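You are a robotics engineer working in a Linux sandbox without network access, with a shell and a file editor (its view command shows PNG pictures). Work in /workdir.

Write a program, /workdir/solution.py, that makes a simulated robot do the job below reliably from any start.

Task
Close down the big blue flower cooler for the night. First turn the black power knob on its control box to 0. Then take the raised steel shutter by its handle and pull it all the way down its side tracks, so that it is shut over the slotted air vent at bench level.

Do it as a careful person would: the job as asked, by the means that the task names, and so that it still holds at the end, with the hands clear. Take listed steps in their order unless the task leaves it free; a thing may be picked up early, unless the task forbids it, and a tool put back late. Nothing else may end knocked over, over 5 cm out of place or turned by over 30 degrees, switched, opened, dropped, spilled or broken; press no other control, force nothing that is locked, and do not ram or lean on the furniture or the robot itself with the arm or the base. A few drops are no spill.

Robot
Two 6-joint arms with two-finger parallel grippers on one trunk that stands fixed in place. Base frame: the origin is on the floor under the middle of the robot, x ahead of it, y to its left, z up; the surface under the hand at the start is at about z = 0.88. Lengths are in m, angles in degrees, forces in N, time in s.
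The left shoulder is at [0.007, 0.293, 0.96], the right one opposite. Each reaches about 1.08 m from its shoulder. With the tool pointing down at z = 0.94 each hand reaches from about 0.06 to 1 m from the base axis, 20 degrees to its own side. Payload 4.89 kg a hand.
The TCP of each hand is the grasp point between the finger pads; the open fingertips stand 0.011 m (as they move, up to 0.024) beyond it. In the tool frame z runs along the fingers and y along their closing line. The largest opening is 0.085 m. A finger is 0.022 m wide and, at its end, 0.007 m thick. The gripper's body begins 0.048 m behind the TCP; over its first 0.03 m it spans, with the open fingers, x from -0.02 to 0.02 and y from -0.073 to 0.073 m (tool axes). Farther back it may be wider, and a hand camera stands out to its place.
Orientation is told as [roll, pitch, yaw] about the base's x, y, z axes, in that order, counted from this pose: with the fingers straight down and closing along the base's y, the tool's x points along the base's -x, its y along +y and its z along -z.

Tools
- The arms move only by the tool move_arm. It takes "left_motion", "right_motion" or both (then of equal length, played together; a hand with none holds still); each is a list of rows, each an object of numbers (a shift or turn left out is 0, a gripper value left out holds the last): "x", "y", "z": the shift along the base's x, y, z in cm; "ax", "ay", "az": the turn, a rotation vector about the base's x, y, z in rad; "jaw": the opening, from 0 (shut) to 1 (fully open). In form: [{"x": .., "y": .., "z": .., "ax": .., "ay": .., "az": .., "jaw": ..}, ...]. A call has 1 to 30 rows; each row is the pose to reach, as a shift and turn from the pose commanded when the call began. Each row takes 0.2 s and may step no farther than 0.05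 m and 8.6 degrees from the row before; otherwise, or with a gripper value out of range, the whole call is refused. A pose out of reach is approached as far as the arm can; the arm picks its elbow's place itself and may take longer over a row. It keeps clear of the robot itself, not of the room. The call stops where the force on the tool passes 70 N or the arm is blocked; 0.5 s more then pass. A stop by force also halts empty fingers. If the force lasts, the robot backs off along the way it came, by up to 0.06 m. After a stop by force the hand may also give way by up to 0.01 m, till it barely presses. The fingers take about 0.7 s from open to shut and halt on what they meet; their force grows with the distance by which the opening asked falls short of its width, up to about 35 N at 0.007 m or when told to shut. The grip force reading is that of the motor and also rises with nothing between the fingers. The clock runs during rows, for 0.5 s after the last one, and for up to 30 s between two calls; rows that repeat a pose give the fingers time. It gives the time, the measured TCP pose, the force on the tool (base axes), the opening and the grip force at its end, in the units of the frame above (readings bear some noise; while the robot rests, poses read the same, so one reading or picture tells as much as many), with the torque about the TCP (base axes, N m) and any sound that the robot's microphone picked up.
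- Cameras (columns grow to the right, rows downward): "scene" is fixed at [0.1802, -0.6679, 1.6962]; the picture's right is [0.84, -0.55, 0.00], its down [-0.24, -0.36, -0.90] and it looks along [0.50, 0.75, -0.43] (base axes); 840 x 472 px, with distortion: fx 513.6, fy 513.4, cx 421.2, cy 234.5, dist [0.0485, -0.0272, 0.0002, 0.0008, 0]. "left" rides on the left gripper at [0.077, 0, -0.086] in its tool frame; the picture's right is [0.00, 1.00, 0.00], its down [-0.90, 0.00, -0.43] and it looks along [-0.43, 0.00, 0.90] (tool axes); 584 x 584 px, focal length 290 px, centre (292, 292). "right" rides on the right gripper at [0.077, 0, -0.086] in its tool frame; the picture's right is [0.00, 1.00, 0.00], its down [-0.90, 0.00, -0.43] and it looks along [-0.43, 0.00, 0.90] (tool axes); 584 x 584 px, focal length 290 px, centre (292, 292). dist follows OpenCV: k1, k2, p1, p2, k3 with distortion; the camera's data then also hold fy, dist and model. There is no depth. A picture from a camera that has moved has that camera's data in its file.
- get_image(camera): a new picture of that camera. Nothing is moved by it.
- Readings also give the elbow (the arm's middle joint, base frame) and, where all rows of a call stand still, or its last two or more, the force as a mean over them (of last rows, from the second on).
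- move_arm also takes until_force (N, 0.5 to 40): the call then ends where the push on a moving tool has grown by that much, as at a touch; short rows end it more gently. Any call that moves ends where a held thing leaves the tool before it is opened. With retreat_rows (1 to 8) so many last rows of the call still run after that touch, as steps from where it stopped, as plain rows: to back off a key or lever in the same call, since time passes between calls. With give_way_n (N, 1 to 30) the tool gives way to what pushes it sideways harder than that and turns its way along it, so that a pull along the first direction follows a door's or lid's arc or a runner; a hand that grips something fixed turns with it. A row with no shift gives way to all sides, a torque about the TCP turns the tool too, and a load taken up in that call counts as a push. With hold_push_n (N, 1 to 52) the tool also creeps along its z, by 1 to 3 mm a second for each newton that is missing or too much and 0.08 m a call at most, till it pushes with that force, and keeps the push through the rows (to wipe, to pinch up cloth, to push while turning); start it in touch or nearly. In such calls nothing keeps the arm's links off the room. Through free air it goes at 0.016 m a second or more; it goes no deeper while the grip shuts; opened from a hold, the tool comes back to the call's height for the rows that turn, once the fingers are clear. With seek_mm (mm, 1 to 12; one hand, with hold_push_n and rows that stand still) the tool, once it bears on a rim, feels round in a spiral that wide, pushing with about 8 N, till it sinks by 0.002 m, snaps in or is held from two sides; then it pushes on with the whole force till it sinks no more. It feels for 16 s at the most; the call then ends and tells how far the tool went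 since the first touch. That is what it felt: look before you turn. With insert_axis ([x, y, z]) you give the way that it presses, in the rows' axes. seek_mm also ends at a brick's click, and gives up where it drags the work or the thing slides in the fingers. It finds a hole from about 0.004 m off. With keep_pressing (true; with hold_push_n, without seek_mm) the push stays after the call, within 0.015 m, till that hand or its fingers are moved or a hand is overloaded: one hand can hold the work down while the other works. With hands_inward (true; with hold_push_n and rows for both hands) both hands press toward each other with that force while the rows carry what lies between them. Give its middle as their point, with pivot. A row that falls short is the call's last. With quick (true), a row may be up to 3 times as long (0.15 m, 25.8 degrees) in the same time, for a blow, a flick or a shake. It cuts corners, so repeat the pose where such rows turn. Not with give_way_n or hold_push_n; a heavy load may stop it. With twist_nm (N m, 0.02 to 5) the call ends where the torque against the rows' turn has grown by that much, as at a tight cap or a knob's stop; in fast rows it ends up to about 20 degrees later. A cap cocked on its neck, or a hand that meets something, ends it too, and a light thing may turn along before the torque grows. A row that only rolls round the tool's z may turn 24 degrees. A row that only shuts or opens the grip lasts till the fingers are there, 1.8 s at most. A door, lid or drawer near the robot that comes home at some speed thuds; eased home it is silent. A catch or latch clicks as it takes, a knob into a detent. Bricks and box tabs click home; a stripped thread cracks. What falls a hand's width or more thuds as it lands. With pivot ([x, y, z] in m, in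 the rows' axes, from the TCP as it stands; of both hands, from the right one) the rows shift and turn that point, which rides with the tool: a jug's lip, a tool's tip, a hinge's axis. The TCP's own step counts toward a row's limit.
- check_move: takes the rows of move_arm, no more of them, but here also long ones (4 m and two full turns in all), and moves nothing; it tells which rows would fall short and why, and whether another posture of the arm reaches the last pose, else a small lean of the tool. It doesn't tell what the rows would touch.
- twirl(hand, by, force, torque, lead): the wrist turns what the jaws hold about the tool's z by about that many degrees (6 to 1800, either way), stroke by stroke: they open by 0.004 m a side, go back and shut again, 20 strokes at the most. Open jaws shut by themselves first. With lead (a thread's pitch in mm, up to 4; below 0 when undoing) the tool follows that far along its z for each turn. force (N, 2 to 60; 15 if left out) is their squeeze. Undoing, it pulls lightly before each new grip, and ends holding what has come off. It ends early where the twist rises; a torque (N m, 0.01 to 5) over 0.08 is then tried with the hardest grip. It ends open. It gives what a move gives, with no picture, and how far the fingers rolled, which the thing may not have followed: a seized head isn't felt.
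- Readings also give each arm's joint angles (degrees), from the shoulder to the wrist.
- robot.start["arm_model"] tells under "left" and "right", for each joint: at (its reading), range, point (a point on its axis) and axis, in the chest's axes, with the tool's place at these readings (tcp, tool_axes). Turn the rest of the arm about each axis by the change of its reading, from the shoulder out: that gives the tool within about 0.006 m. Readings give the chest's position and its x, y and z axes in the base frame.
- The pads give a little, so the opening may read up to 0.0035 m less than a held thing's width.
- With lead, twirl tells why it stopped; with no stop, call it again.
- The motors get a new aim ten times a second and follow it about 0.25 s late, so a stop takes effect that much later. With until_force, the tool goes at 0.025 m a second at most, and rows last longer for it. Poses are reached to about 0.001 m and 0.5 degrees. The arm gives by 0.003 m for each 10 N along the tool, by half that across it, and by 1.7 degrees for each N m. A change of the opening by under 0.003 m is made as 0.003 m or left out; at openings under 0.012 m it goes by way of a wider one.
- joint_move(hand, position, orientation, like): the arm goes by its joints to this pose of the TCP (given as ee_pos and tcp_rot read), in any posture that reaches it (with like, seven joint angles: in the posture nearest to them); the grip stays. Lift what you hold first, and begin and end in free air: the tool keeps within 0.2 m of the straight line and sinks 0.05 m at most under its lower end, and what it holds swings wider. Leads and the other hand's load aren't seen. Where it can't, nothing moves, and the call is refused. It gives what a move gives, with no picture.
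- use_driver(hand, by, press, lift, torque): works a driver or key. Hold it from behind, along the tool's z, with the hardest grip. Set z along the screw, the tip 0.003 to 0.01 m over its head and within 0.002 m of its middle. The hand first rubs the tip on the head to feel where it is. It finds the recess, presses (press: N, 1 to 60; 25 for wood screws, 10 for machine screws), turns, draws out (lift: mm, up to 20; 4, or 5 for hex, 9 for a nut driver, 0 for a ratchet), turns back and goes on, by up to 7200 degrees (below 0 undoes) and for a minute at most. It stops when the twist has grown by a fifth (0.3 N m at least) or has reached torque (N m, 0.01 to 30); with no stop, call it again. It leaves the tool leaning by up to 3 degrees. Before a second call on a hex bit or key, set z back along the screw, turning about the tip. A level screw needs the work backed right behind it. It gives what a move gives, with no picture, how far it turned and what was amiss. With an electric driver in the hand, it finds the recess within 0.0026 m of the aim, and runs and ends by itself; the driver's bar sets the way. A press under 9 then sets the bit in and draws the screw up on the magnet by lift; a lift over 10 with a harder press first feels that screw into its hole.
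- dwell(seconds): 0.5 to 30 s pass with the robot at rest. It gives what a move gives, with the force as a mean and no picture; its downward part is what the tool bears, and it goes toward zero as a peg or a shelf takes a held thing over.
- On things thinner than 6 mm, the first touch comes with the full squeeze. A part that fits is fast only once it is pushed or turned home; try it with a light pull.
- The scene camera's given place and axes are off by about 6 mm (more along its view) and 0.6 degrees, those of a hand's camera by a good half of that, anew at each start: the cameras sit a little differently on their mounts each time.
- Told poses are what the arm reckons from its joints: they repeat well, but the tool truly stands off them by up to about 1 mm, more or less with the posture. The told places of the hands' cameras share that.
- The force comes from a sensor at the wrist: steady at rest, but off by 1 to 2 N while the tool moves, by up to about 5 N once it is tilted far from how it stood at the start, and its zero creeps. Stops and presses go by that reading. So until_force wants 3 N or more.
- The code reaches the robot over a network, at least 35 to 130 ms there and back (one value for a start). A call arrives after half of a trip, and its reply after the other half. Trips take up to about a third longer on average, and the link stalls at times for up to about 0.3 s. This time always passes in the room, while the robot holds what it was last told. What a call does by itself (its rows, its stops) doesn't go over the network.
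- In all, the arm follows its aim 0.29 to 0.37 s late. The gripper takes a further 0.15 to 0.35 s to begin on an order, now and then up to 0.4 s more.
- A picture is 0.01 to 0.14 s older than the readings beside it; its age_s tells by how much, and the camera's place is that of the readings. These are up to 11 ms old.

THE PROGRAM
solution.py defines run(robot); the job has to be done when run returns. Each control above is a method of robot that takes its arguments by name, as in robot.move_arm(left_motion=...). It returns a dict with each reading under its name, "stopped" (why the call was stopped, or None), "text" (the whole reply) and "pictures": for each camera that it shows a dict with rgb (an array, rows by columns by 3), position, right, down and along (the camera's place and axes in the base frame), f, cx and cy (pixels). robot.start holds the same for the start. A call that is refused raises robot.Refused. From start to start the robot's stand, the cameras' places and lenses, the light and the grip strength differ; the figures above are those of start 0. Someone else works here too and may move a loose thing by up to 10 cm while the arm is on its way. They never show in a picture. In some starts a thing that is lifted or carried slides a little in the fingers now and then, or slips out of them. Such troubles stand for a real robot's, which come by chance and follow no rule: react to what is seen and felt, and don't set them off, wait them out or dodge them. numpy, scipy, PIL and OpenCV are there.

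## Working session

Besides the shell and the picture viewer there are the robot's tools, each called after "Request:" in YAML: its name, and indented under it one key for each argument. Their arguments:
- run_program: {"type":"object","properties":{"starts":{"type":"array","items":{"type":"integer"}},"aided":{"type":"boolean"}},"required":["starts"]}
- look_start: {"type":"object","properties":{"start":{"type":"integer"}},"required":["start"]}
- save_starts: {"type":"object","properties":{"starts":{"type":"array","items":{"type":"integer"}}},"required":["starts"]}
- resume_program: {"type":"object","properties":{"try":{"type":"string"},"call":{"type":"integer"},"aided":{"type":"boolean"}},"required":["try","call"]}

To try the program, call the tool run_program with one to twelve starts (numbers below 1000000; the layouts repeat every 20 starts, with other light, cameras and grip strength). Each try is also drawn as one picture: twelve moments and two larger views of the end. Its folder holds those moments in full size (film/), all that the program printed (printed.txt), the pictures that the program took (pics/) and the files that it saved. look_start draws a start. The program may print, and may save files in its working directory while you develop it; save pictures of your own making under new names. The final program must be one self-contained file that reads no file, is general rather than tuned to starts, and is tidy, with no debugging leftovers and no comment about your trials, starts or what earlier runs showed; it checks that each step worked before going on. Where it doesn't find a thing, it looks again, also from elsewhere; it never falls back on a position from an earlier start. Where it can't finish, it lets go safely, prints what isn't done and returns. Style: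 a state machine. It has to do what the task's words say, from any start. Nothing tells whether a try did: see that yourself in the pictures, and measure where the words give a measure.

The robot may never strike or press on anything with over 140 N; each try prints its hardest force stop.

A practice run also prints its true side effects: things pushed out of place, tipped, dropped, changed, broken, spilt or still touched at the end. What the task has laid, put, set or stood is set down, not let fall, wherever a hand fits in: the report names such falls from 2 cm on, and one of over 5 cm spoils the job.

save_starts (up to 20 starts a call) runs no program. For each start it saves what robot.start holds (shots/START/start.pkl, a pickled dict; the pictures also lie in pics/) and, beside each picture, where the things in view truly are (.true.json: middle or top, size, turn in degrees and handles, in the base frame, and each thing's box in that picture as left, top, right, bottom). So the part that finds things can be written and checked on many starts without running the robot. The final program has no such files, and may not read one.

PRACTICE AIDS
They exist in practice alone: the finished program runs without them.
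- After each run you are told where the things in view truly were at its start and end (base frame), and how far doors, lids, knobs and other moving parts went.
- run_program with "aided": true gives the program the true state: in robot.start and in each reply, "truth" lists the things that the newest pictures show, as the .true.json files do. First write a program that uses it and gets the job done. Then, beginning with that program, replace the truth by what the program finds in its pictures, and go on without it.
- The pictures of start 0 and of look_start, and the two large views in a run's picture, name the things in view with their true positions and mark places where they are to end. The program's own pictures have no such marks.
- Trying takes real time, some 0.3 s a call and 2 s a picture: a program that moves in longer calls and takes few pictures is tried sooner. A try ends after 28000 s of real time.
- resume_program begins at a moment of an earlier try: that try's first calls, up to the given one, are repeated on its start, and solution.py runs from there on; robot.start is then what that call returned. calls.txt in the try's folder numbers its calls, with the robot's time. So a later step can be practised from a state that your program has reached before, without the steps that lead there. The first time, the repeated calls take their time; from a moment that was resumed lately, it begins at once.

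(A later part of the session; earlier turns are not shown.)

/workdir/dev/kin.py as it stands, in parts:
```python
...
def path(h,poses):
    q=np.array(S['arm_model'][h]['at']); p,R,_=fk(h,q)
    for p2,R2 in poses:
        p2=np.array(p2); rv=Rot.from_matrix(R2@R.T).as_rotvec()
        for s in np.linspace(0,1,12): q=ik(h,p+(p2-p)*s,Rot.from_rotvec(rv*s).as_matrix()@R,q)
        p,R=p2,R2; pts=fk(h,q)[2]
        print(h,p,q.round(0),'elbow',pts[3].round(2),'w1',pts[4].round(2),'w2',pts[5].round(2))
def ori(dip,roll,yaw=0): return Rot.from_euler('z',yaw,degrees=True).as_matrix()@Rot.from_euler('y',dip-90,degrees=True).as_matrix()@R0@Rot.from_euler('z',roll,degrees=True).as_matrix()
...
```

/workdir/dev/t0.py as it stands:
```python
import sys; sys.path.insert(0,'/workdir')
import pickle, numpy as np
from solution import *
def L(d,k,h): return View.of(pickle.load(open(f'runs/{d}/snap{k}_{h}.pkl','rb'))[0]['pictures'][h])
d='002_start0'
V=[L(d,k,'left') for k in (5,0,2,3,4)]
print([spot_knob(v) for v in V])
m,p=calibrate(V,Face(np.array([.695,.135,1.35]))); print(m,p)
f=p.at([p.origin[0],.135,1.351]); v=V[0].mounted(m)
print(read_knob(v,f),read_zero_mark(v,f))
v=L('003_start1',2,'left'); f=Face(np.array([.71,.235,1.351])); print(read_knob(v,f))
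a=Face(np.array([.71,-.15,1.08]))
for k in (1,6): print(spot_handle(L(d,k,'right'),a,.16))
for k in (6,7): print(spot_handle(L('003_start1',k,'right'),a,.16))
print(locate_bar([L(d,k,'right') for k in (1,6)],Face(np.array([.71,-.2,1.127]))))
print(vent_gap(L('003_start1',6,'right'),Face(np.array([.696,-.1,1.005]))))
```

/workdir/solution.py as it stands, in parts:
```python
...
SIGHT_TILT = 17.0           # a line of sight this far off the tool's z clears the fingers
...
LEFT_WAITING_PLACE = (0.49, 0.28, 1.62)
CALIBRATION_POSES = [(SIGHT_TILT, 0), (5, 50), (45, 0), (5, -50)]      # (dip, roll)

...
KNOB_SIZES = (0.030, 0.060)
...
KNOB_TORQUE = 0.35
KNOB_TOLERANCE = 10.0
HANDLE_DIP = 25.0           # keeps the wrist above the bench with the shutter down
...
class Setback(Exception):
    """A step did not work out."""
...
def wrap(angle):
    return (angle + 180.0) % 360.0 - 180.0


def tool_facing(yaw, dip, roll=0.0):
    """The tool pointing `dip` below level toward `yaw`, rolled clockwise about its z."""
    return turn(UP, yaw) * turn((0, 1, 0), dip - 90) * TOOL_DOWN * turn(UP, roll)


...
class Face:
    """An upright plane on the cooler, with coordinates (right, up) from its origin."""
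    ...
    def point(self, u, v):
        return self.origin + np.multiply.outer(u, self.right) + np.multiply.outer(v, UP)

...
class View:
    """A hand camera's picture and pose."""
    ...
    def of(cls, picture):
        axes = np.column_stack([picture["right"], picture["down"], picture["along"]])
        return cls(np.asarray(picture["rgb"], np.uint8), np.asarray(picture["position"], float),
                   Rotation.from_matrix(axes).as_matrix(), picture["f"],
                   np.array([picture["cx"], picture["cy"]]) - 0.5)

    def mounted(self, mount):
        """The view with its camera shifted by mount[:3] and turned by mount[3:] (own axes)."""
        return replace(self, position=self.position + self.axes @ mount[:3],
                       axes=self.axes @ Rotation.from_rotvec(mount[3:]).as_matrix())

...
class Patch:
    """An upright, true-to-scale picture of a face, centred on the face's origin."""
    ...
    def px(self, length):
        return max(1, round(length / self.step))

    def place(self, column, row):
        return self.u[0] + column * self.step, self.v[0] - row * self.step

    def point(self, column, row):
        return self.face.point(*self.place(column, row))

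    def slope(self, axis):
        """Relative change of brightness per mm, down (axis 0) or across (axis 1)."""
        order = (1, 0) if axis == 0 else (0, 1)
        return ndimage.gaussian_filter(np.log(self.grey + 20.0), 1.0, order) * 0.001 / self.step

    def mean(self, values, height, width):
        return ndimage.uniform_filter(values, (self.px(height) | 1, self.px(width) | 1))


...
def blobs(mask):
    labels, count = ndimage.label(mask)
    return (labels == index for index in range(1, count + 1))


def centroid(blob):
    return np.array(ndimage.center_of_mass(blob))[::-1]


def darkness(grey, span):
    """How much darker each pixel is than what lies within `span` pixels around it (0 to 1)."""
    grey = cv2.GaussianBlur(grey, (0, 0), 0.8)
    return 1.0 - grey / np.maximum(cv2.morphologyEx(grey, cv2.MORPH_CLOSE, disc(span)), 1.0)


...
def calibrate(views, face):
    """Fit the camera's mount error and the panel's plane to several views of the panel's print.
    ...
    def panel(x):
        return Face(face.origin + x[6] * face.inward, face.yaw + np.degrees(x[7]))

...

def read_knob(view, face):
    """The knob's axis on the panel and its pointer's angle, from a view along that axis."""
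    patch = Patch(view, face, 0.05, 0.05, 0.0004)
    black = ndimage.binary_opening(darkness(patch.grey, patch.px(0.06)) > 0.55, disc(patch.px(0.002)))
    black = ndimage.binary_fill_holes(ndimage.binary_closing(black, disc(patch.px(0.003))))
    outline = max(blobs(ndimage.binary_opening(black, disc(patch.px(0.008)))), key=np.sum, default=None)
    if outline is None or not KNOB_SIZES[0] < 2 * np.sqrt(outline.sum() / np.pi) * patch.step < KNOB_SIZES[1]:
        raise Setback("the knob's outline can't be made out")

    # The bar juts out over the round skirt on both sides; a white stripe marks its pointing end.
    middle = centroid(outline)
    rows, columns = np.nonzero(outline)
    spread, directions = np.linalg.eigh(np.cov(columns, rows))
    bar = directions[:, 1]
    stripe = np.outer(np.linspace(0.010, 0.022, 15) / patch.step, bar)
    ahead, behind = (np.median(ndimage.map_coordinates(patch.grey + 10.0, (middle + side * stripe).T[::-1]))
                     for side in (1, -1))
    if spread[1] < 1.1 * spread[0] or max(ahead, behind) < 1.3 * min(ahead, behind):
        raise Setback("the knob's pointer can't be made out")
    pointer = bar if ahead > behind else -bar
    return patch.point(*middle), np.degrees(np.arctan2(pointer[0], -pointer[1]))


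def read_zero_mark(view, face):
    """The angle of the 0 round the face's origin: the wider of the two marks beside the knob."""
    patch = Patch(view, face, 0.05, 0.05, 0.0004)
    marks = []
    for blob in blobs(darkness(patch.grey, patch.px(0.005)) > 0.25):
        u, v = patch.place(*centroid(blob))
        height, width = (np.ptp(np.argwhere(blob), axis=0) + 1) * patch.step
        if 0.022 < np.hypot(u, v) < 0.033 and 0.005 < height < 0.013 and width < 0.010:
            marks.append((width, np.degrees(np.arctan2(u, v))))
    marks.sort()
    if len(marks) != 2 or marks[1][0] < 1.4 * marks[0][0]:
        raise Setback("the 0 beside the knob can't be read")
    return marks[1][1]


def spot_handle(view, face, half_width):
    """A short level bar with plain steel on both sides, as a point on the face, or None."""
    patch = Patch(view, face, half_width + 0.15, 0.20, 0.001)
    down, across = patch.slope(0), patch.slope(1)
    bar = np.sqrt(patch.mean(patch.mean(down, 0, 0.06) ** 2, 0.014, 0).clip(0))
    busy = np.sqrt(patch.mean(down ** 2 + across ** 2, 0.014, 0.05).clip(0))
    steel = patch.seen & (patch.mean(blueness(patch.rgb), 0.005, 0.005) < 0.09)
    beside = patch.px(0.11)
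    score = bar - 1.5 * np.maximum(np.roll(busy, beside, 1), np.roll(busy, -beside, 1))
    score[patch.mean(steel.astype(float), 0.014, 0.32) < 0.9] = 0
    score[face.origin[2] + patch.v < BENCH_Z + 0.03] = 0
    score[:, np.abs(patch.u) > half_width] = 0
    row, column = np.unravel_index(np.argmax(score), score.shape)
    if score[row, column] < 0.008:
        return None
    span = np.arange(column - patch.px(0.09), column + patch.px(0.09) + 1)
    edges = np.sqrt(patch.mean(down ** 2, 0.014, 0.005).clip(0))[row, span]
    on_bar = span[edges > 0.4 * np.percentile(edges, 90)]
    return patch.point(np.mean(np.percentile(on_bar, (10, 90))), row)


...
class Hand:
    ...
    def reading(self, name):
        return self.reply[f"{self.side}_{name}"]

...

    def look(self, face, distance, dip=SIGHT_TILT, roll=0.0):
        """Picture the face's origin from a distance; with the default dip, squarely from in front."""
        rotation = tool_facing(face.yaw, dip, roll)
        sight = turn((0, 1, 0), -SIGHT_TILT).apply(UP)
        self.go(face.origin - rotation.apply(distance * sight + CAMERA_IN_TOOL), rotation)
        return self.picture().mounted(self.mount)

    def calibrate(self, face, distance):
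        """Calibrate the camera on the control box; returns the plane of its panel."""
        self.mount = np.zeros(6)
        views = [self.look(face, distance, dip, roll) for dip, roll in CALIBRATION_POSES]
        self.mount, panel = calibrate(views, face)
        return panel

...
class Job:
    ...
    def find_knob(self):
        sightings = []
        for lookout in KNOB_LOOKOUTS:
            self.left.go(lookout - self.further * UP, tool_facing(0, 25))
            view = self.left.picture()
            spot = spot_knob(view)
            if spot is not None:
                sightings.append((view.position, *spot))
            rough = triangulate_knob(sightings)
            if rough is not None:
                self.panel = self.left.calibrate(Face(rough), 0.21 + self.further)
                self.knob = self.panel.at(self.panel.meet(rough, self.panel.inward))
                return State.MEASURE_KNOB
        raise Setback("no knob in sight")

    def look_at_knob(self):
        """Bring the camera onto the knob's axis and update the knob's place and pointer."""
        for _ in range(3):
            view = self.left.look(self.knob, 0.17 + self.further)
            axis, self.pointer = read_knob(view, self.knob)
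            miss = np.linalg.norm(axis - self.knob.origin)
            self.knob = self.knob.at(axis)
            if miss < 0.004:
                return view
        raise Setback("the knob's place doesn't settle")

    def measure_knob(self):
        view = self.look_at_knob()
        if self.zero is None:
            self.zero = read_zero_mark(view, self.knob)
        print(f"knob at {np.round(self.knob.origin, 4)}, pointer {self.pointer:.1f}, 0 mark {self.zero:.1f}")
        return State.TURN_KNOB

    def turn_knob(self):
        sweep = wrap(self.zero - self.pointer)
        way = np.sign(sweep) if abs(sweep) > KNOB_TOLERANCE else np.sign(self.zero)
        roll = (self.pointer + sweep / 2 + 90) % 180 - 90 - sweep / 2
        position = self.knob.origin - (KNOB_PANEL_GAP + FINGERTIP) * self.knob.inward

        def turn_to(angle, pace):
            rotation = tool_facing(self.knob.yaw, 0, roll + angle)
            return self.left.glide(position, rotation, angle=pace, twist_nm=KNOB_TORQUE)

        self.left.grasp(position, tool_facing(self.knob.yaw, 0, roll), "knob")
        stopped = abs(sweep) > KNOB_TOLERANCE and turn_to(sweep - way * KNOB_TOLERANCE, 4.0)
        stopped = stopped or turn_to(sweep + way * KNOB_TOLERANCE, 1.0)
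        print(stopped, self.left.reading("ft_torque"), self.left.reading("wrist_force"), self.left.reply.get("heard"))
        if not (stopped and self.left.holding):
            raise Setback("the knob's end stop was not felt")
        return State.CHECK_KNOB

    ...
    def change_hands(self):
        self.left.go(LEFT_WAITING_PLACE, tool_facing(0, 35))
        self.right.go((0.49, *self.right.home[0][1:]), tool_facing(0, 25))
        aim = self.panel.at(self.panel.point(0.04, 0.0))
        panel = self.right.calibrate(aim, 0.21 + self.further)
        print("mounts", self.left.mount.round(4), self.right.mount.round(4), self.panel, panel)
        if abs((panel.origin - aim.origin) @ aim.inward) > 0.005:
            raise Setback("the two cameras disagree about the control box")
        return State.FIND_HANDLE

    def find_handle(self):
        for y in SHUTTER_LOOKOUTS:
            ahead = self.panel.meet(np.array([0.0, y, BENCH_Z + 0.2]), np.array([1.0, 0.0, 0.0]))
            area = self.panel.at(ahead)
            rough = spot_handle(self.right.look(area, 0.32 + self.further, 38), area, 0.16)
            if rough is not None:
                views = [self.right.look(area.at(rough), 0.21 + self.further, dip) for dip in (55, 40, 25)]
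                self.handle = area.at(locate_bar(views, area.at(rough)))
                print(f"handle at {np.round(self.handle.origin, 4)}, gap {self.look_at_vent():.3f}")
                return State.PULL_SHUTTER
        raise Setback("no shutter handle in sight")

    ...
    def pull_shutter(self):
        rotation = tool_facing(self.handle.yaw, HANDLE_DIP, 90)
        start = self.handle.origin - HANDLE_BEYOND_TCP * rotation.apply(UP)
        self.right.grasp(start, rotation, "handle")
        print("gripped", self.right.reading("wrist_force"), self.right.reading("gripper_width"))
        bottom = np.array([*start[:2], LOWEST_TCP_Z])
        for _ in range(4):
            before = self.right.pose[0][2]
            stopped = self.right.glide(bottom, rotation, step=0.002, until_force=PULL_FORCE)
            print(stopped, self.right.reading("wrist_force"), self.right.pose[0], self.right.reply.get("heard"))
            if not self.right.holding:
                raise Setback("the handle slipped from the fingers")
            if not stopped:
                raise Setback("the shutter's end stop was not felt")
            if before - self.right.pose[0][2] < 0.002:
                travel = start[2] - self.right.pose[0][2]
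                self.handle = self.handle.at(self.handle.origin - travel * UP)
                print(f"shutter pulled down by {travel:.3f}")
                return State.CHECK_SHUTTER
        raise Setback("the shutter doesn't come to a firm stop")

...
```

View /workdir/dev/z.png

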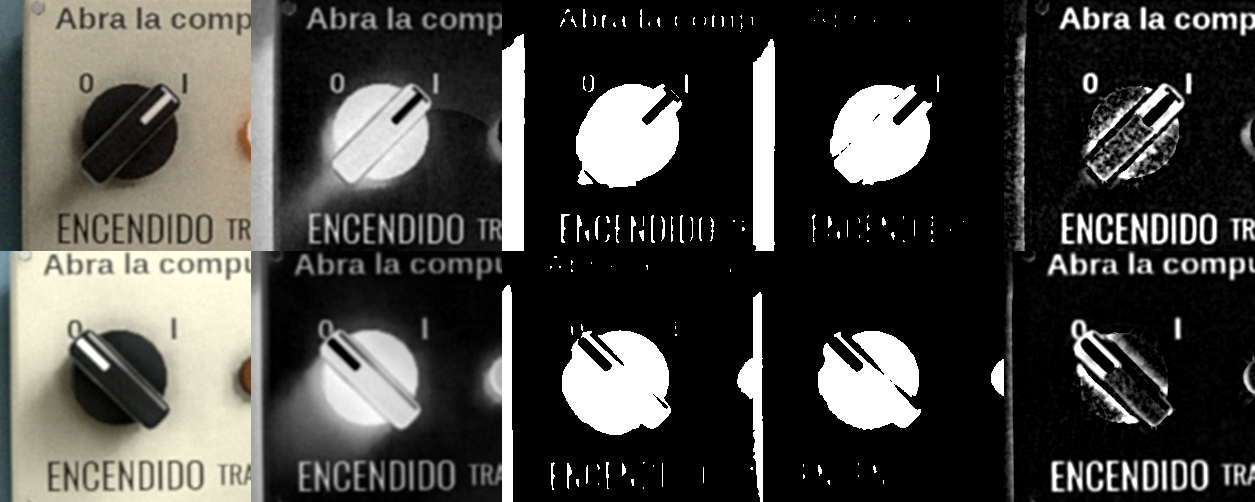

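```bash
cd /workdir; python3 - <<'E'
s=open('solution.py').read()
a=s.index('def read_knob'); b=s.index('def spot_handle')
s=s[:a]+'''def read_knob(view, face):
    """The knob's axis on the panel, its skirt's radius and its pointer's angle, from a view along the axis."""
    patch = Patch(view, face, 0.045, 0.045, 0.0003)
    u, v = np.meshgrid(patch.u, patch.v)
    right, up = patch.slope(1), -patch.slope(0)
    strength = np.hypot(right, up) + 0.05

    # The skirt is the circle on which the picture most evenly brightens outward.
    distance = np.hypot(u, v) + 1e-9
    best = (0.0, None, None)
    for radius in np.arange(KNOB_SIZES[0] / 2, KNOB_SIZES[1] / 2, patch.step):
        ring = np.exp(-((distance - radius) / patch.step) ** 2)
        ring /= ring.sum() * distance
        score = cv2.filter2D(right / strength, -1, ring * u) + cv2.filter2D(up / strength, -1, ring * v)
        score[distance > 0.015] = 0
        if score.max() > best[0]:
            best = (score.max(), np.unravel_index(np.argmax(score), score.shape), radius)
    quality, middle, radius = best
    if quality < 0.35:
        raise Setback("the knob's outline can't be made out")

    # A white stripe marks the pointing end of the bar; the bar's long edges give the exact angle.
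    angles = np.arange(-180, 180, 2)
    reach = np.linspace(0.6, 0.9, 8)[:, None] * radius / patch.step
    around = ndimage.map_coordinates(patch.grey + 10.0, [middle[0] - reach * np.cos(np.radians(angles)),
                                                         middle[1] + reach * np.sin(np.radians(angles))])
    around = ndimage.gaussian_filter1d(around.mean(0), 2, mode="wrap")
    stripe = angles[np.argmax(around)]
    inside = np.hypot(u - u[middle], v - v[middle]) < 0.85 * radius
    edge = np.degrees(np.angle(np.sum((up + 1j * right)[inside] ** 2))) / 2 + 90
    correction = wrap(2 * (edge - stripe)) / 2
    if around.max() < 1.5 * np.median(around) or abs(correction) > 15:
        raise Setback("the knob's pointer can't be made out")
    return face.point(u[middle], v[middle]), radius, wrap(stripe + correction)


def read_zero_mark(view, face, radius, pointer):
    """The angle of the 0 beside the knob at the face's origin; the other mark is a thin stroke."""
    patch = Patch(view, face, 0.05, 0.05, 0.0004)
    u, v = np.meshgrid(patch.u, patch.v)
    off_bar = np.abs(u * np.cos(np.radians(pointer)) - v * np.sin(np.radians(pointer)))
    dial = (np.hypot(u, v) > radius + 0.001) & (np.hypot(u, v) < radius + 0.014) & (off_bar > 0.010)
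    ink = darkness(patch.grey, patch.px(0.005)) * dial
    marks = []
    for blob in blobs(ink > max(0.5 * ink.max(), 0.1)):
        height, width = (np.ptp(np.argwhere(blob), axis=0) + 1) * patch.step
        if 0.006 < height < 0.012 and 0.004 < width < 0.009:
            marks.append(np.degrees(np.arctan2(*patch.place(*centroid(blob)))))
    if len(marks) != 1:
        raise Setback("the 0 beside the knob can't be read")
    return marks[0]


'''+s[b:]
s=s.replace("axis, self.pointer = read_knob(view, self.knob)","axis, radius, self.pointer = read_knob(view, self.knob)")
s=s.replace("""            if miss < 0.004:
                return view
""","""            if miss < 0.004:
                return view, radius
""")
s=s.replace("view = self.look_at_knob()","view, radius = self.look_at_knob()").replace("read_zero_mark(view, self.knob)","read_zero_mark(view, self.knob, radius, self.pointer)")
open('solution.py','w').write(s)
E
sed -i 's/print(read_knob(v,f),read_zero_mark(v,f))/k=read_knob(v,f); print(k,read_zero_mark(v,f.at(k[0]),*k[1:]))/' dev/t0.py; time python3 dev/t0.py | sed -n 3,4p
```

```text
(array([0.70928028, 0.1353    , 1.3504    ]), np.float64(0.0192), np.float64(45.09919404827832)) -41.25123607631285
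(array([0.71  , 0.2377, 1.3507]), np.float64(0.0189), np.float64(-45.880150709912414))
real	0m2.146s
user	0m2.325s
sys	0m0.105s
```

Request:
run_program:
  starts: [0,1,2]

```text
start 0: the program ran to its end; ended at 143 s after 64 calls; force stops 0; side effects: none; picture: runs/004_start0/film.png
truly, at the start (base frame, m): precooler power switch middle [0.697, 0.135, 1.351], turned to 90.0 degrees (shut 0.0, open 90.0); precooler damper middle [0.729, -0.2, 1.079], slid to 0.125 (shut 0.0, open 0.125)
truly, at the end (base frame, m): precooler power switch middle [0.697, 0.135, 1.351], turned to -0.0 degrees (shut 0.0, open 90.0); precooler damper middle [0.729, -0.2, 0.954], slid to -0.0 (shut 0.0, open 0.125)
truly, parts that move: precooler power switch turns from 0 (shut) to 90 (open) degrees: 90 at the start, -0 to 90 on the way, -0 at the end; precooler damper slides from 0 (shut) to 125 (open) mm: 125 at the start, -0 to 125 on the way, -0 at the end; precooler fan turns from 0 (shut) to 360 (open) degrees: 277954 at the start, 277954 to 277954 on the way, 277954 at the end
knob at [0.7094 0.1351 1.3506], pointer 45.1, 0 mark -41.6
stopped in row 17 (left hand): the torque grew by the amount asked; the commanded pose is now the measured one [0.11, -0.13, 0.19] [0.1, -1.1, 0.7] click
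pointer now -44.8
mounts [ 0.0015  0.0017 -0.0053 -0.0051  0.0003  0.0019] [-0.0011  0.0017 -0.012   0.0043 -0.0005 -0.0022] Face(origin=array([0.70930896, 0.10192182, 1.35565494]), yaw=np.float64(-0.13981344803601964)) Face(origin=array([0.7090305 , 0.08602101, 1.35100514]), yaw=np.float64(-0.051735838655418184))
handle at [ 0.6921 -0.2025  1.1315], gap 0.103
gripped [2.4, 0.1, -1.0] 0.01
stopped in row 7 (right hand): the force on the tool changed by as much as was asked; the commanded pose now lies on the row's line, as far along as the tool got [0.8, 0.4, -1.0] [ 0.6838 -0.2024  1.0114] None
stopped in row 4 (right hand): the force on the tool changed by as much as was asked; the commanded pose now lies on the row's line, as far along as the tool got [0.6, 0.4, -1.2] [ 0.6838 -0.2024  1.0114] None
shutter pulled down by 0.124
gap 0.000
Done: the knob is at 0, the shutter is shut and the hands are clear.

start 1: the program ran to its end; ended at 138 s after 71 calls; force stops 0; side effects: none; picture: runs/004_start1/film.png
truly, at the start (base frame, m): precooler power switch middle [0.697, 0.235, 1.351], turned to 90.0 degrees (shut 0.0, open 90.0); precooler damper middle [0.729, -0.1, 1.079], slid to 0.125 (shut 0.0, open 0.125); precooler fan middle [0.725, -0.35, 1.38], turned to 49186.9 degrees (shut 0.0, open 360.0)
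truly, at the end (base frame, m): precooler power switch middle [0.697, 0.235, 1.351], turned to -0.0 degrees (shut 0.0, open 90.0); precooler damper middle [0.729, -0.1, 1.079], slid to 0.125 (shut 0.0, open 0.125); precooler fan middle [0.725, -0.35, 1.38], turned to 266913.9 degrees (shut 0.0, open 360.0)
truly, parts that move: precooler power switch turns from 0 (shut) to 90 (open) degrees: 90 at the start, -0 to 90 on the way, -0 at the end; precooler damper slides from 0 (shut) to 125 (open) mm: 125 at the start, 125 to 125 on the way, 125 at the end; precooler fan turns from 0 (shut) to 360 (open) degrees: 49186.9 at the start, 49186.9 to 266914 on the way, 266914 at the end
knob at [0.7098 0.2359 1.3507], pointer 44.6, 0 mark -42.2
stopped in row 17 (left hand): the torque grew by the amount asked; the commanded pose is now the measured one [0.2, -0.65, -0.33] [4.2, 0.9, -4.0] click
pointer now -45.2
CHANGE_HANDS: the right hand can't reach [0.64  0.163 1.447]
CHANGE_HANDS: the right hand can't reach [0.629 0.163 1.453]
CHANGE_HANDS: the right hand can't reach [0.619 0.163 1.459]
CHANGE_HANDS: the right hand can't reach [0.608 0.163 1.464]
CHANGE_HANDS: the right hand can't reach [0.598 0.163 1.47 ]
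NOT DONE: the shutter is not confirmed shut

start 2: the program ran to its end; ended at 135 s after 69 calls; force stops 0; side effects: none; picture: runs/004_start2/film.png
truly, at the start (base frame, m): precooler power switch middle [0.697, 0.185, 1.351], turned to 90.0 degrees (shut 0.0, open 90.0); precooler damper middle [0.729, -0.15, 1.079], slid to 0.125 (shut 0.0, open 0.125)
truly, at the end (base frame, m): precooler power switch middle [0.697, 0.185, 1.351], turned to -0.0 degrees (shut 0.0, open 90.0); precooler damper middle [0.729, -0.15, 1.079], slid to 0.125 (shut 0.0, open 0.125)
truly, parts that move: precooler power switch turns from 0 (shut) to 90 (open) degrees: 90 at the start, -0 to 90 on the way, -0 at the end; precooler damper slides from 0 (shut) to 125 (open) mm: 125 at the start, 125 to 125 on the way, 125 at the end; precooler fan turns from 0 (shut) to 360 (open) degrees: 255634 at the start, 255634 to 255634 on the way, 255634 at the end
knob at [0.7099 0.1857 1.351 ], pointer 45.1, 0 mark -42.1
stopped in row 17 (left hand): the torque grew by the amount asked; the commanded pose is now the measured one [-0.1, 0.67, -0.11] [5.3, -1.1, 3.1] click
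pointer now -45.2
CHANGE_HANDS: the right hand can't reach [0.64  0.11  1.444]
CHANGE_HANDS: the right hand can't reach [0.629 0.11  1.45 ]
CHANGE_HANDS: the right hand can't reach [0.619 0.11  1.455]
CHANGE_HANDS: the right hand can't reach [0.608 0.11  1.461]
CHANGE_HANDS: the right hand can't reach [0.597 0.11  1.467]
NOT DONE: the shutter is not confirmed shut
```

View /workdir/runs/004_start1/film.png

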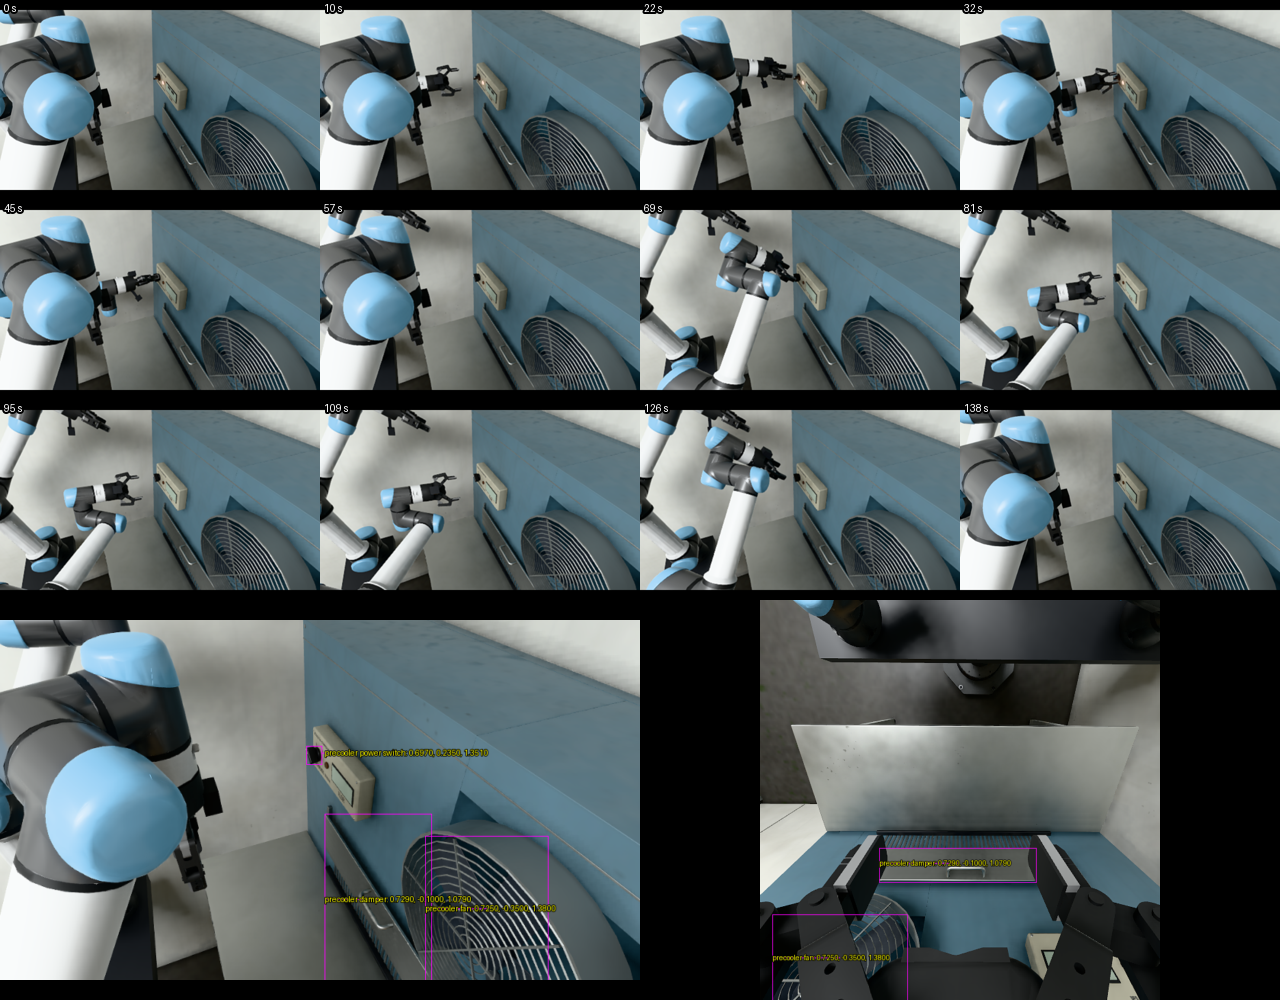

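```bash
cd /workdir; cat runs/004_start1/calls.txt | tr '\n' ';' | cut -c1-1900; ls runs/004_start0/pics | grep png | tr '\n' ' '; cat > dev/k2.py <<'E'
import sys; sys.path.insert(0,'/workdir/dev')
from kin import *
path('left',[([.49,.28,1.62],ori(35,0))])
path('right',[([.49,-.15,1.46],ori(25,0)),([.6,.16,1.4],ori(17,0)),([.64,.163,1.447],ori(45,0))])
E
python3 dev/k2.py
```

```text
1 3.1 s move_arm;2 3.2 s get_image;3 5.2 s move_arm;4 5.2 s get_image;5 7.4 s move_arm;6 7.5 s get_image;7 10.2 s move_arm;8 10.3 s get_image;9 13.4 s move_arm;10 13.5 s get_image;11 16.6 s move_arm;12 16.7 s get_image;13 19.6 s move_arm;14 19.7 s get_image;15 21.6 s move_arm;16 21.7 s get_image;17 24.9 s move_arm;18 27.0 s move_arm;19 32.1 s move_arm;20 33.8 s move_arm;21 38.9 s move_arm;22 42.7 s move_arm;23 44.6 s move_arm;24 48.9 s move_arm;25 51.1 s move_arm;26 53.6 s move_arm;27 53.7 s get_image;28 57.4 s move_arm;29 60.5 s move_arm;30 63.8 s move_arm;31 63.9 s get_image;32 66.6 s move_arm;33 66.7 s get_image;34 69.2 s move_arm;35 70.2 s move_arm;36 71.5 s move_arm;37 74.9 s move_arm;38 78.2 s move_arm;39 78.3 s get_image;40 81.0 s move_arm;41 81.1 s get_image;42 83.6 s move_arm;43 84.5 s move_arm;44 85.8 s move_arm;45 89.2 s move_arm;46 92.5 s move_arm;47 92.6 s get_image;48 95.3 s move_arm;49 95.4 s get_image;50 97.9 s move_arm;51 98.8 s move_arm;52 100.1 s move_arm;53 103.5 s move_arm;54 106.6 s move_arm;55 106.7 s get_image;56 109.4 s move_arm;57 109.5 s get_image;58 112.2 s move_arm;59 113.1 s move_arm;60 114.4 s move_arm;61 117.8 s move_arm;62 120.9 s move_arm;63 121.0 s get_image;64 123.7 s move_arm;65 123.8 s get_image;66 126.3 s move_arm;67 127.2 s move_arm;68 130.3 s move_arm;69 133.1 s move_arm;70 135.4 s move_arm;71 138.1 s move_arm;
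000_left.png 000_right.png 000_scene.png 002_left.png 005_left.png 007_left.png 010_left.png 012_left.png 015_left.png 017_left.png 020_left.png 036_left.png 042_right.png 044_right.png 047_right.png 049_right.png 052_right.png 054_right.png 056_right.png 059_right.png 061_right.png 079_right.png left [0.49 0.28 1.62] [  1. -10.   0.  51.  95.  91.   1.] elbow [-0.02  0.41  1.38] w1 [0.24 0.41 1.68] w2 [0.23 0.28 1.68]
right [ 0.49 -0.15  1.46] [ 29. -15.  -0.  90. 137. 116.  13.] elbow [-0.04 -0.47  1.37] w1 [ 0.29 -0.28  1.47] w2 [ 0.23 -0.17  1.47]
right [0.6  0.16 1.4 ] [ 50.  30.   0.  53. 147. 137.  19.] elbow [ 0.19 -0.25  1.33] w1 [0.44 0.05 1.38] w2 [0.34 0.13 1.38]
right [0.64  0.163 1.447] [ 44.  46.   0.  -0.  87. 119.  32.] elbow [ 0.28 -0.2   1.25] w1 [ 0.48 -0.01  1.53] w2 [0.39 0.08 1.53]
```

```bash
cd /workdir; cat > dev/t2.py <<'E'
import sys; sys.path.insert(0,'/workdir')
import json, numpy as np
from solution import *
def L(d,n):
    p=json.load(open(f'runs/{d}/pics/{n}.json')); p['rgb']=cv2.imread(f'runs/{d}/pics/{n}.png')[:,:,::-1].copy(); return View.of(p)
m=np.array([-0.0011,0.0017,-0.012,0.0043,-0.0005,-0.0022])
ims=[]
for n in ('052','054','056','059'):
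    v=L('004_start0',n+'_right').mounted(m)
    p=Patch(v,Face(np.array([.696,-.2,1.13])),.08,.04,.0002); im=p.rgb.copy()
    cv2.drawMarker(im,(400,200),(255,0,0),0,50); ims.append(im)
a=np.vstack([np.hstack(ims[:2]),np.hstack(ims[2:])])
b=np.hstack([cv2.resize(L('004_start0',n+'_right').rgb,(534,534)) for n in ('052','061','079')])
cv2.imwrite('dev/z.png',np.vstack([a,b[:330]])[:,:,::-1])
E
python3 dev/t2.py; cat > dev/k2.py <<'E'
import sys; sys.path.insert(0,'/workdir/dev')
from kin import *
s=np.array([-np.sin(np.radians(17)),0,np.cos(np.radians(17))]); c=np.array([.077,0,-.086])
for y in (.06,.17,.22):
  P=[([.49,-.15,1.46],ori(25,0))]
  for dip,roll in [(17,0),(5,50),(42,0),(5,-50)]:
    R=ori(dip,roll,25); P.append(((np.array([.71,y,1.355])-R@(.22*s+c)).round(3),R))
  path('right',P)
E
python3 dev/k2.py
```

```text
right [ 0.49 -0.15  1.46] [ 29. -15.  -0.  90. 137. 116.  13.] elbow [-0.04 -0.47  1.37] w1 [ 0.29 -0.28  1.47] w2 [ 0.23 -0.17  1.47]
right [0.606 0.011 1.403] [ 28.   4.  -0.  86. 164.  93.   1.] elbow [ 0.09 -0.4   1.38] w1 [ 0.43 -0.21  1.38] w2 [ 0.37 -0.1   1.38]
right [ 6.020e-01 -1.000e-03  1.374e+00] [ 27.   6.  -0.  97. 188.  92.  50.] elbow [ 0.09 -0.39  1.38] w1 [ 0.43 -0.22  1.3 ] w2 [ 0.38 -0.11  1.3 ]
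right [0.634 0.025 1.448] [ 28.  16.  -0.  49. 113.  92.   2.] elbow [ 0.16 -0.36  1.37] w1 [ 0.47 -0.19  1.54] w2 [ 0.41 -0.08  1.54]
right [0.594 0.017 1.374] [ 30.   7.  -0.  96. 188.  95. -50.] elbow [ 0.1  -0.39  1.38] w1 [ 0.43 -0.2   1.3 ] w2 [ 0.37 -0.09  1.3 ]
right [ 0.49 -0.15  1.46] [ 29. -15.  -0.  90. 137. 116.  13.] elbow [-0.04 -0.47  1.37] w1 [ 0.29 -0.28  1.47] w2 [ 0.23 -0.17  1.47]
right [0.606 0.121 1.403] [ 39.  16.   0.  72. 161. 103.   4.] elbow [ 0.15 -0.34  1.37] w1 [ 0.45 -0.09  1.38] w2 [0.37 0.   1.38]
right [0.602 0.109 1.374] [ 38.  17.   0.  83. 185. 103.  51.] elbow [ 0.15 -0.34  1.37] w1 [ 0.46 -0.1   1.3 ] w2 [0.38 0.   1.3 ]
right [0.634 0.135 1.448] [ 37.  31.   0.  26. 105.  99.   8.] elbow [ 0.23 -0.28  1.32] w1 [ 0.49 -0.08  1.54] w2 [0.42 0.02 1.54]
right [0.594 0.127 1.374] [ 40.  18.   0.  82. 185. 105. -49.] elbow [ 0.16 -0.33  1.36] w1 [ 0.45 -0.08  1.3 ] w2 [0.37 0.02 1.3 ]
right [ 0.49 -0.15  1.46] [ 29. -15.  -0.  90. 137. 116.  13.] elbow [-0.04 -0.47  1.37] w1 [ 0.29 -0.28  1.47] w2 [ 0.23 -0.17  1.47]
right [0.606 0.171 1.403] [ 43.  22.  -0.  64. 159. 107.   5.] elbow [ 0.17 -0.31  1.35] w1 [ 0.46 -0.04  1.38] w2 [0.37 0.05 1.38]
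right [0.602 0.159 1.374] [ 42.  23.  -0.  76. 183. 107.  52.] elbow [ 0.18 -0.3   1.35] w1 [ 0.46 -0.04  1.3 ] w2 [0.38 0.05 1.3 ]
right [0.634 0.185 1.448] [ 41.  46.  -0.  -0.  93. 101.  10.] elbow [ 0.29 -0.22  1.26] w1 [ 0.5  -0.04  1.53] w2 [0.42 0.06 1.53]
right [0.594 0.177 1.374] [ 44.  94.  -0. -74. 105. 109. -48.] elbow [ 0.36 -0.12  0.93] w1 [ 0.46 -0.02  1.3 ] w2 [0.37 0.07 1.3 ]
```

View /workdir/dev/z.png

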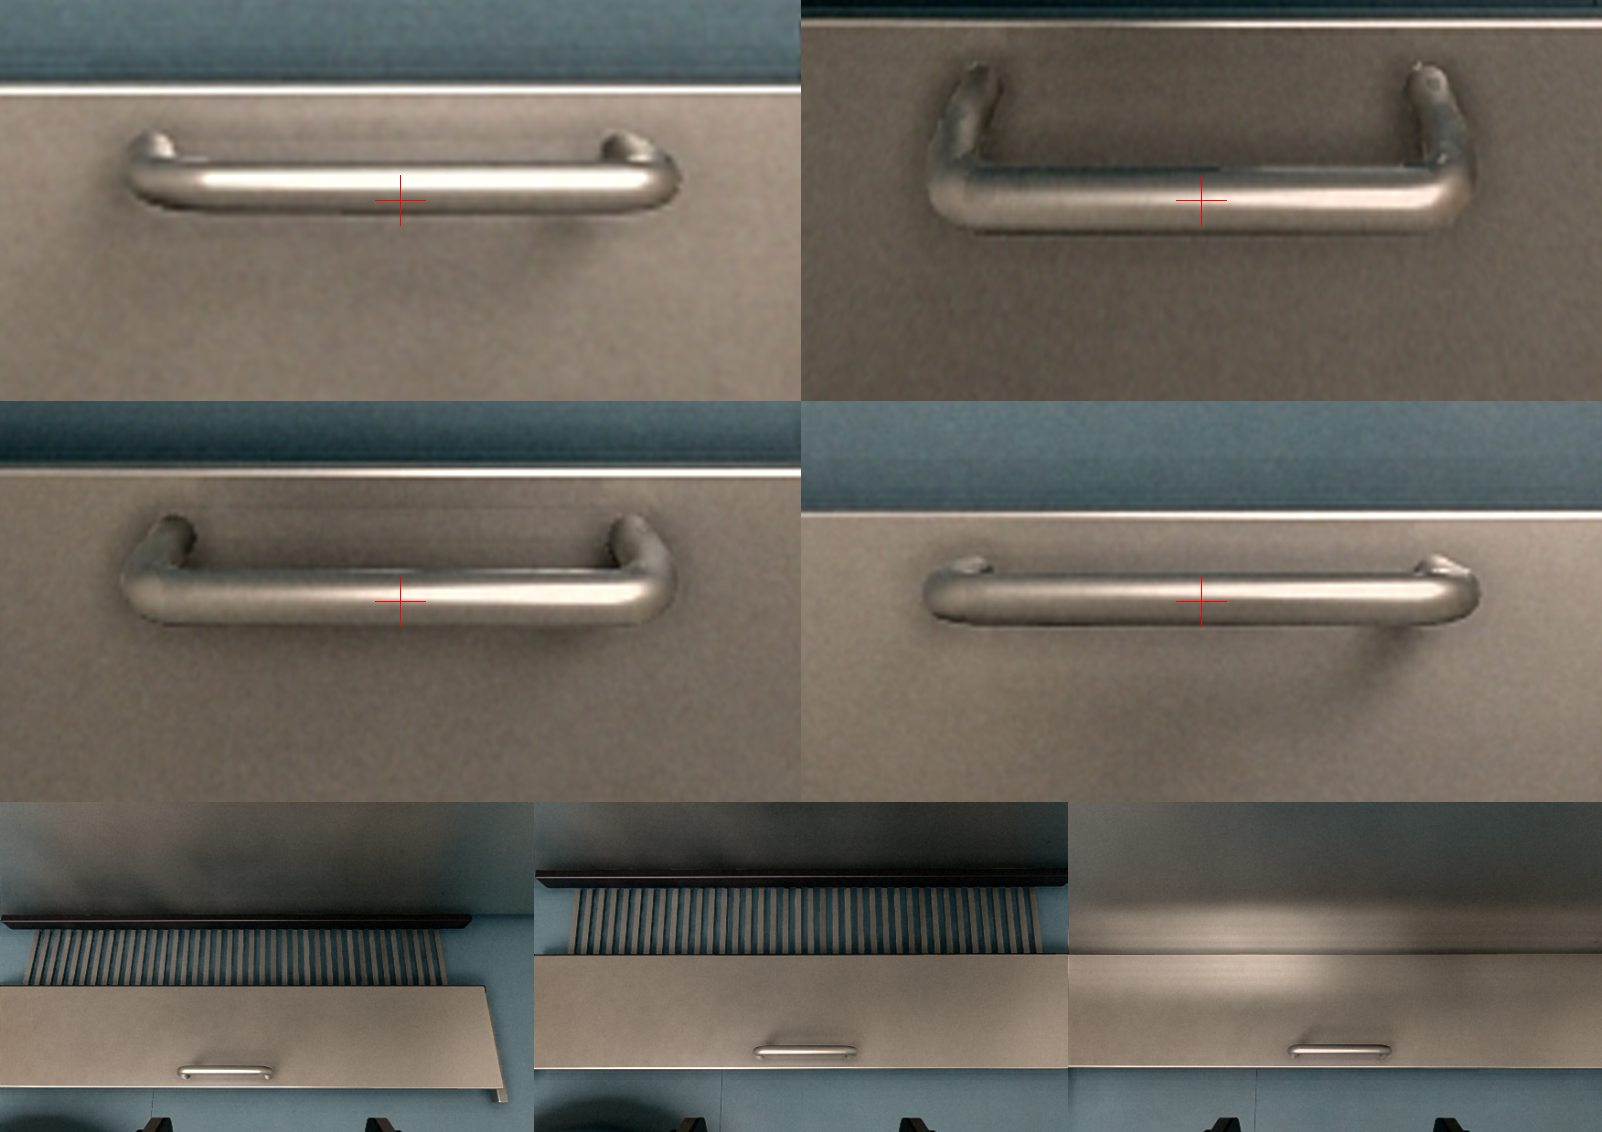

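```bash
cd /workdir; python3 - <<'E'
s=open('solution.py').read()
def rep(a,b):
    global s
    assert s.count(a)==1,a
    s=s.replace(a,b)
rep("CALIBRATION_POSES = [(SIGHT_TILT, 0), (5, 50), (45, 0), (5, -50)]      # (dip, roll)",
"""CALIBRATION_POSES = [(0.20, SIGHT_TILT, 0), (0.20, 0, 50), (0.26, 38, 0), (0.20, 0, -50)]  # distance, dip, roll
RIGHT_SWING = 25.0          # the right hand sees the control box from its own side""")
rep("KNOB_TOLERANCE = 10.0","KNOB_EASING = 10.0          # the turn is slow within this angle of the 0\nKNOB_TOLERANCE = 7.0")
rep('''    def look(self, face, distance, dip=SIGHT_TILT, roll=0.0):
        """Picture the face's origin from a distance; with the default dip, squarely from in front."""
        rotation = tool_facing(face.yaw, dip, roll)''','''    def look(self, face, distance, dip=SIGHT_TILT, roll=0.0, swing=0.0):
        """Picture the face's origin from a distance; by default, squarely from in front."""
        rotation = tool_facing(face.yaw + swing, dip, roll)''')
rep('''    def calibrate(self, face, distance):''','''    def calibrate(self, face, further, swing=0.0):''')
rep('''        views = [self.look(face, distance, dip, roll) for dip, roll in CALIBRATION_POSES]''',
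'''        views = [self.look(face, distance + further, dip, roll, swing) for distance, dip, roll in CALIBRATION_POSES]''')
rep("self.left.calibrate(Face(rough), 0.21 + self.further)","self.left.calibrate(Face(rough), self.further)")
rep("self.right.calibrate(aim, 0.21 + self.further)","self.right.calibrate(aim, self.further, RIGHT_SWING)")
rep("self.panel.point(0.04, 0.0)","self.panel.point(0.05, 0.0)")
rep("way = np.sign(sweep) if abs(sweep) > KNOB_TOLERANCE else","way = np.sign(sweep) if abs(sweep) > KNOB_EASING else")
rep("stopped = abs(sweep) > KNOB_TOLERANCE and turn_to(sweep - way * KNOB_TOLERANCE, 4.0)","stopped = abs(sweep) > KNOB_EASING and turn_to(sweep - way * KNOB_EASING, 4.0)")
rep("turn_to(sweep + way * KNOB_TOLERANCE, 1.0)","turn_to(sweep + way * KNOB_EASING, 1.0)")
rep("for dip in (55, 40, 25)]","for dip in (58, 40, 20)]")
rep('''        print("mounts", self.left.mount.round(4), self.right.mount.round(4), self.panel, panel)''','''        print("mounts", self.left.mount.round(4), self.right.mount.round(4), round(self.panel.yaw, 2), panel.origin.round(4))''')
rep('''print(stopped, self.left.reading("ft_torque")''','''print(str(stopped)[:18], self.left.reading("ft_torque")''')
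rep('''print(stopped, self.right.reading("wrist_force")''','''print(str(stopped)[:18], self.right.reading("wrist_force")''')
open('solution.py','w').write(s)
E
```

```text
(no output)
```

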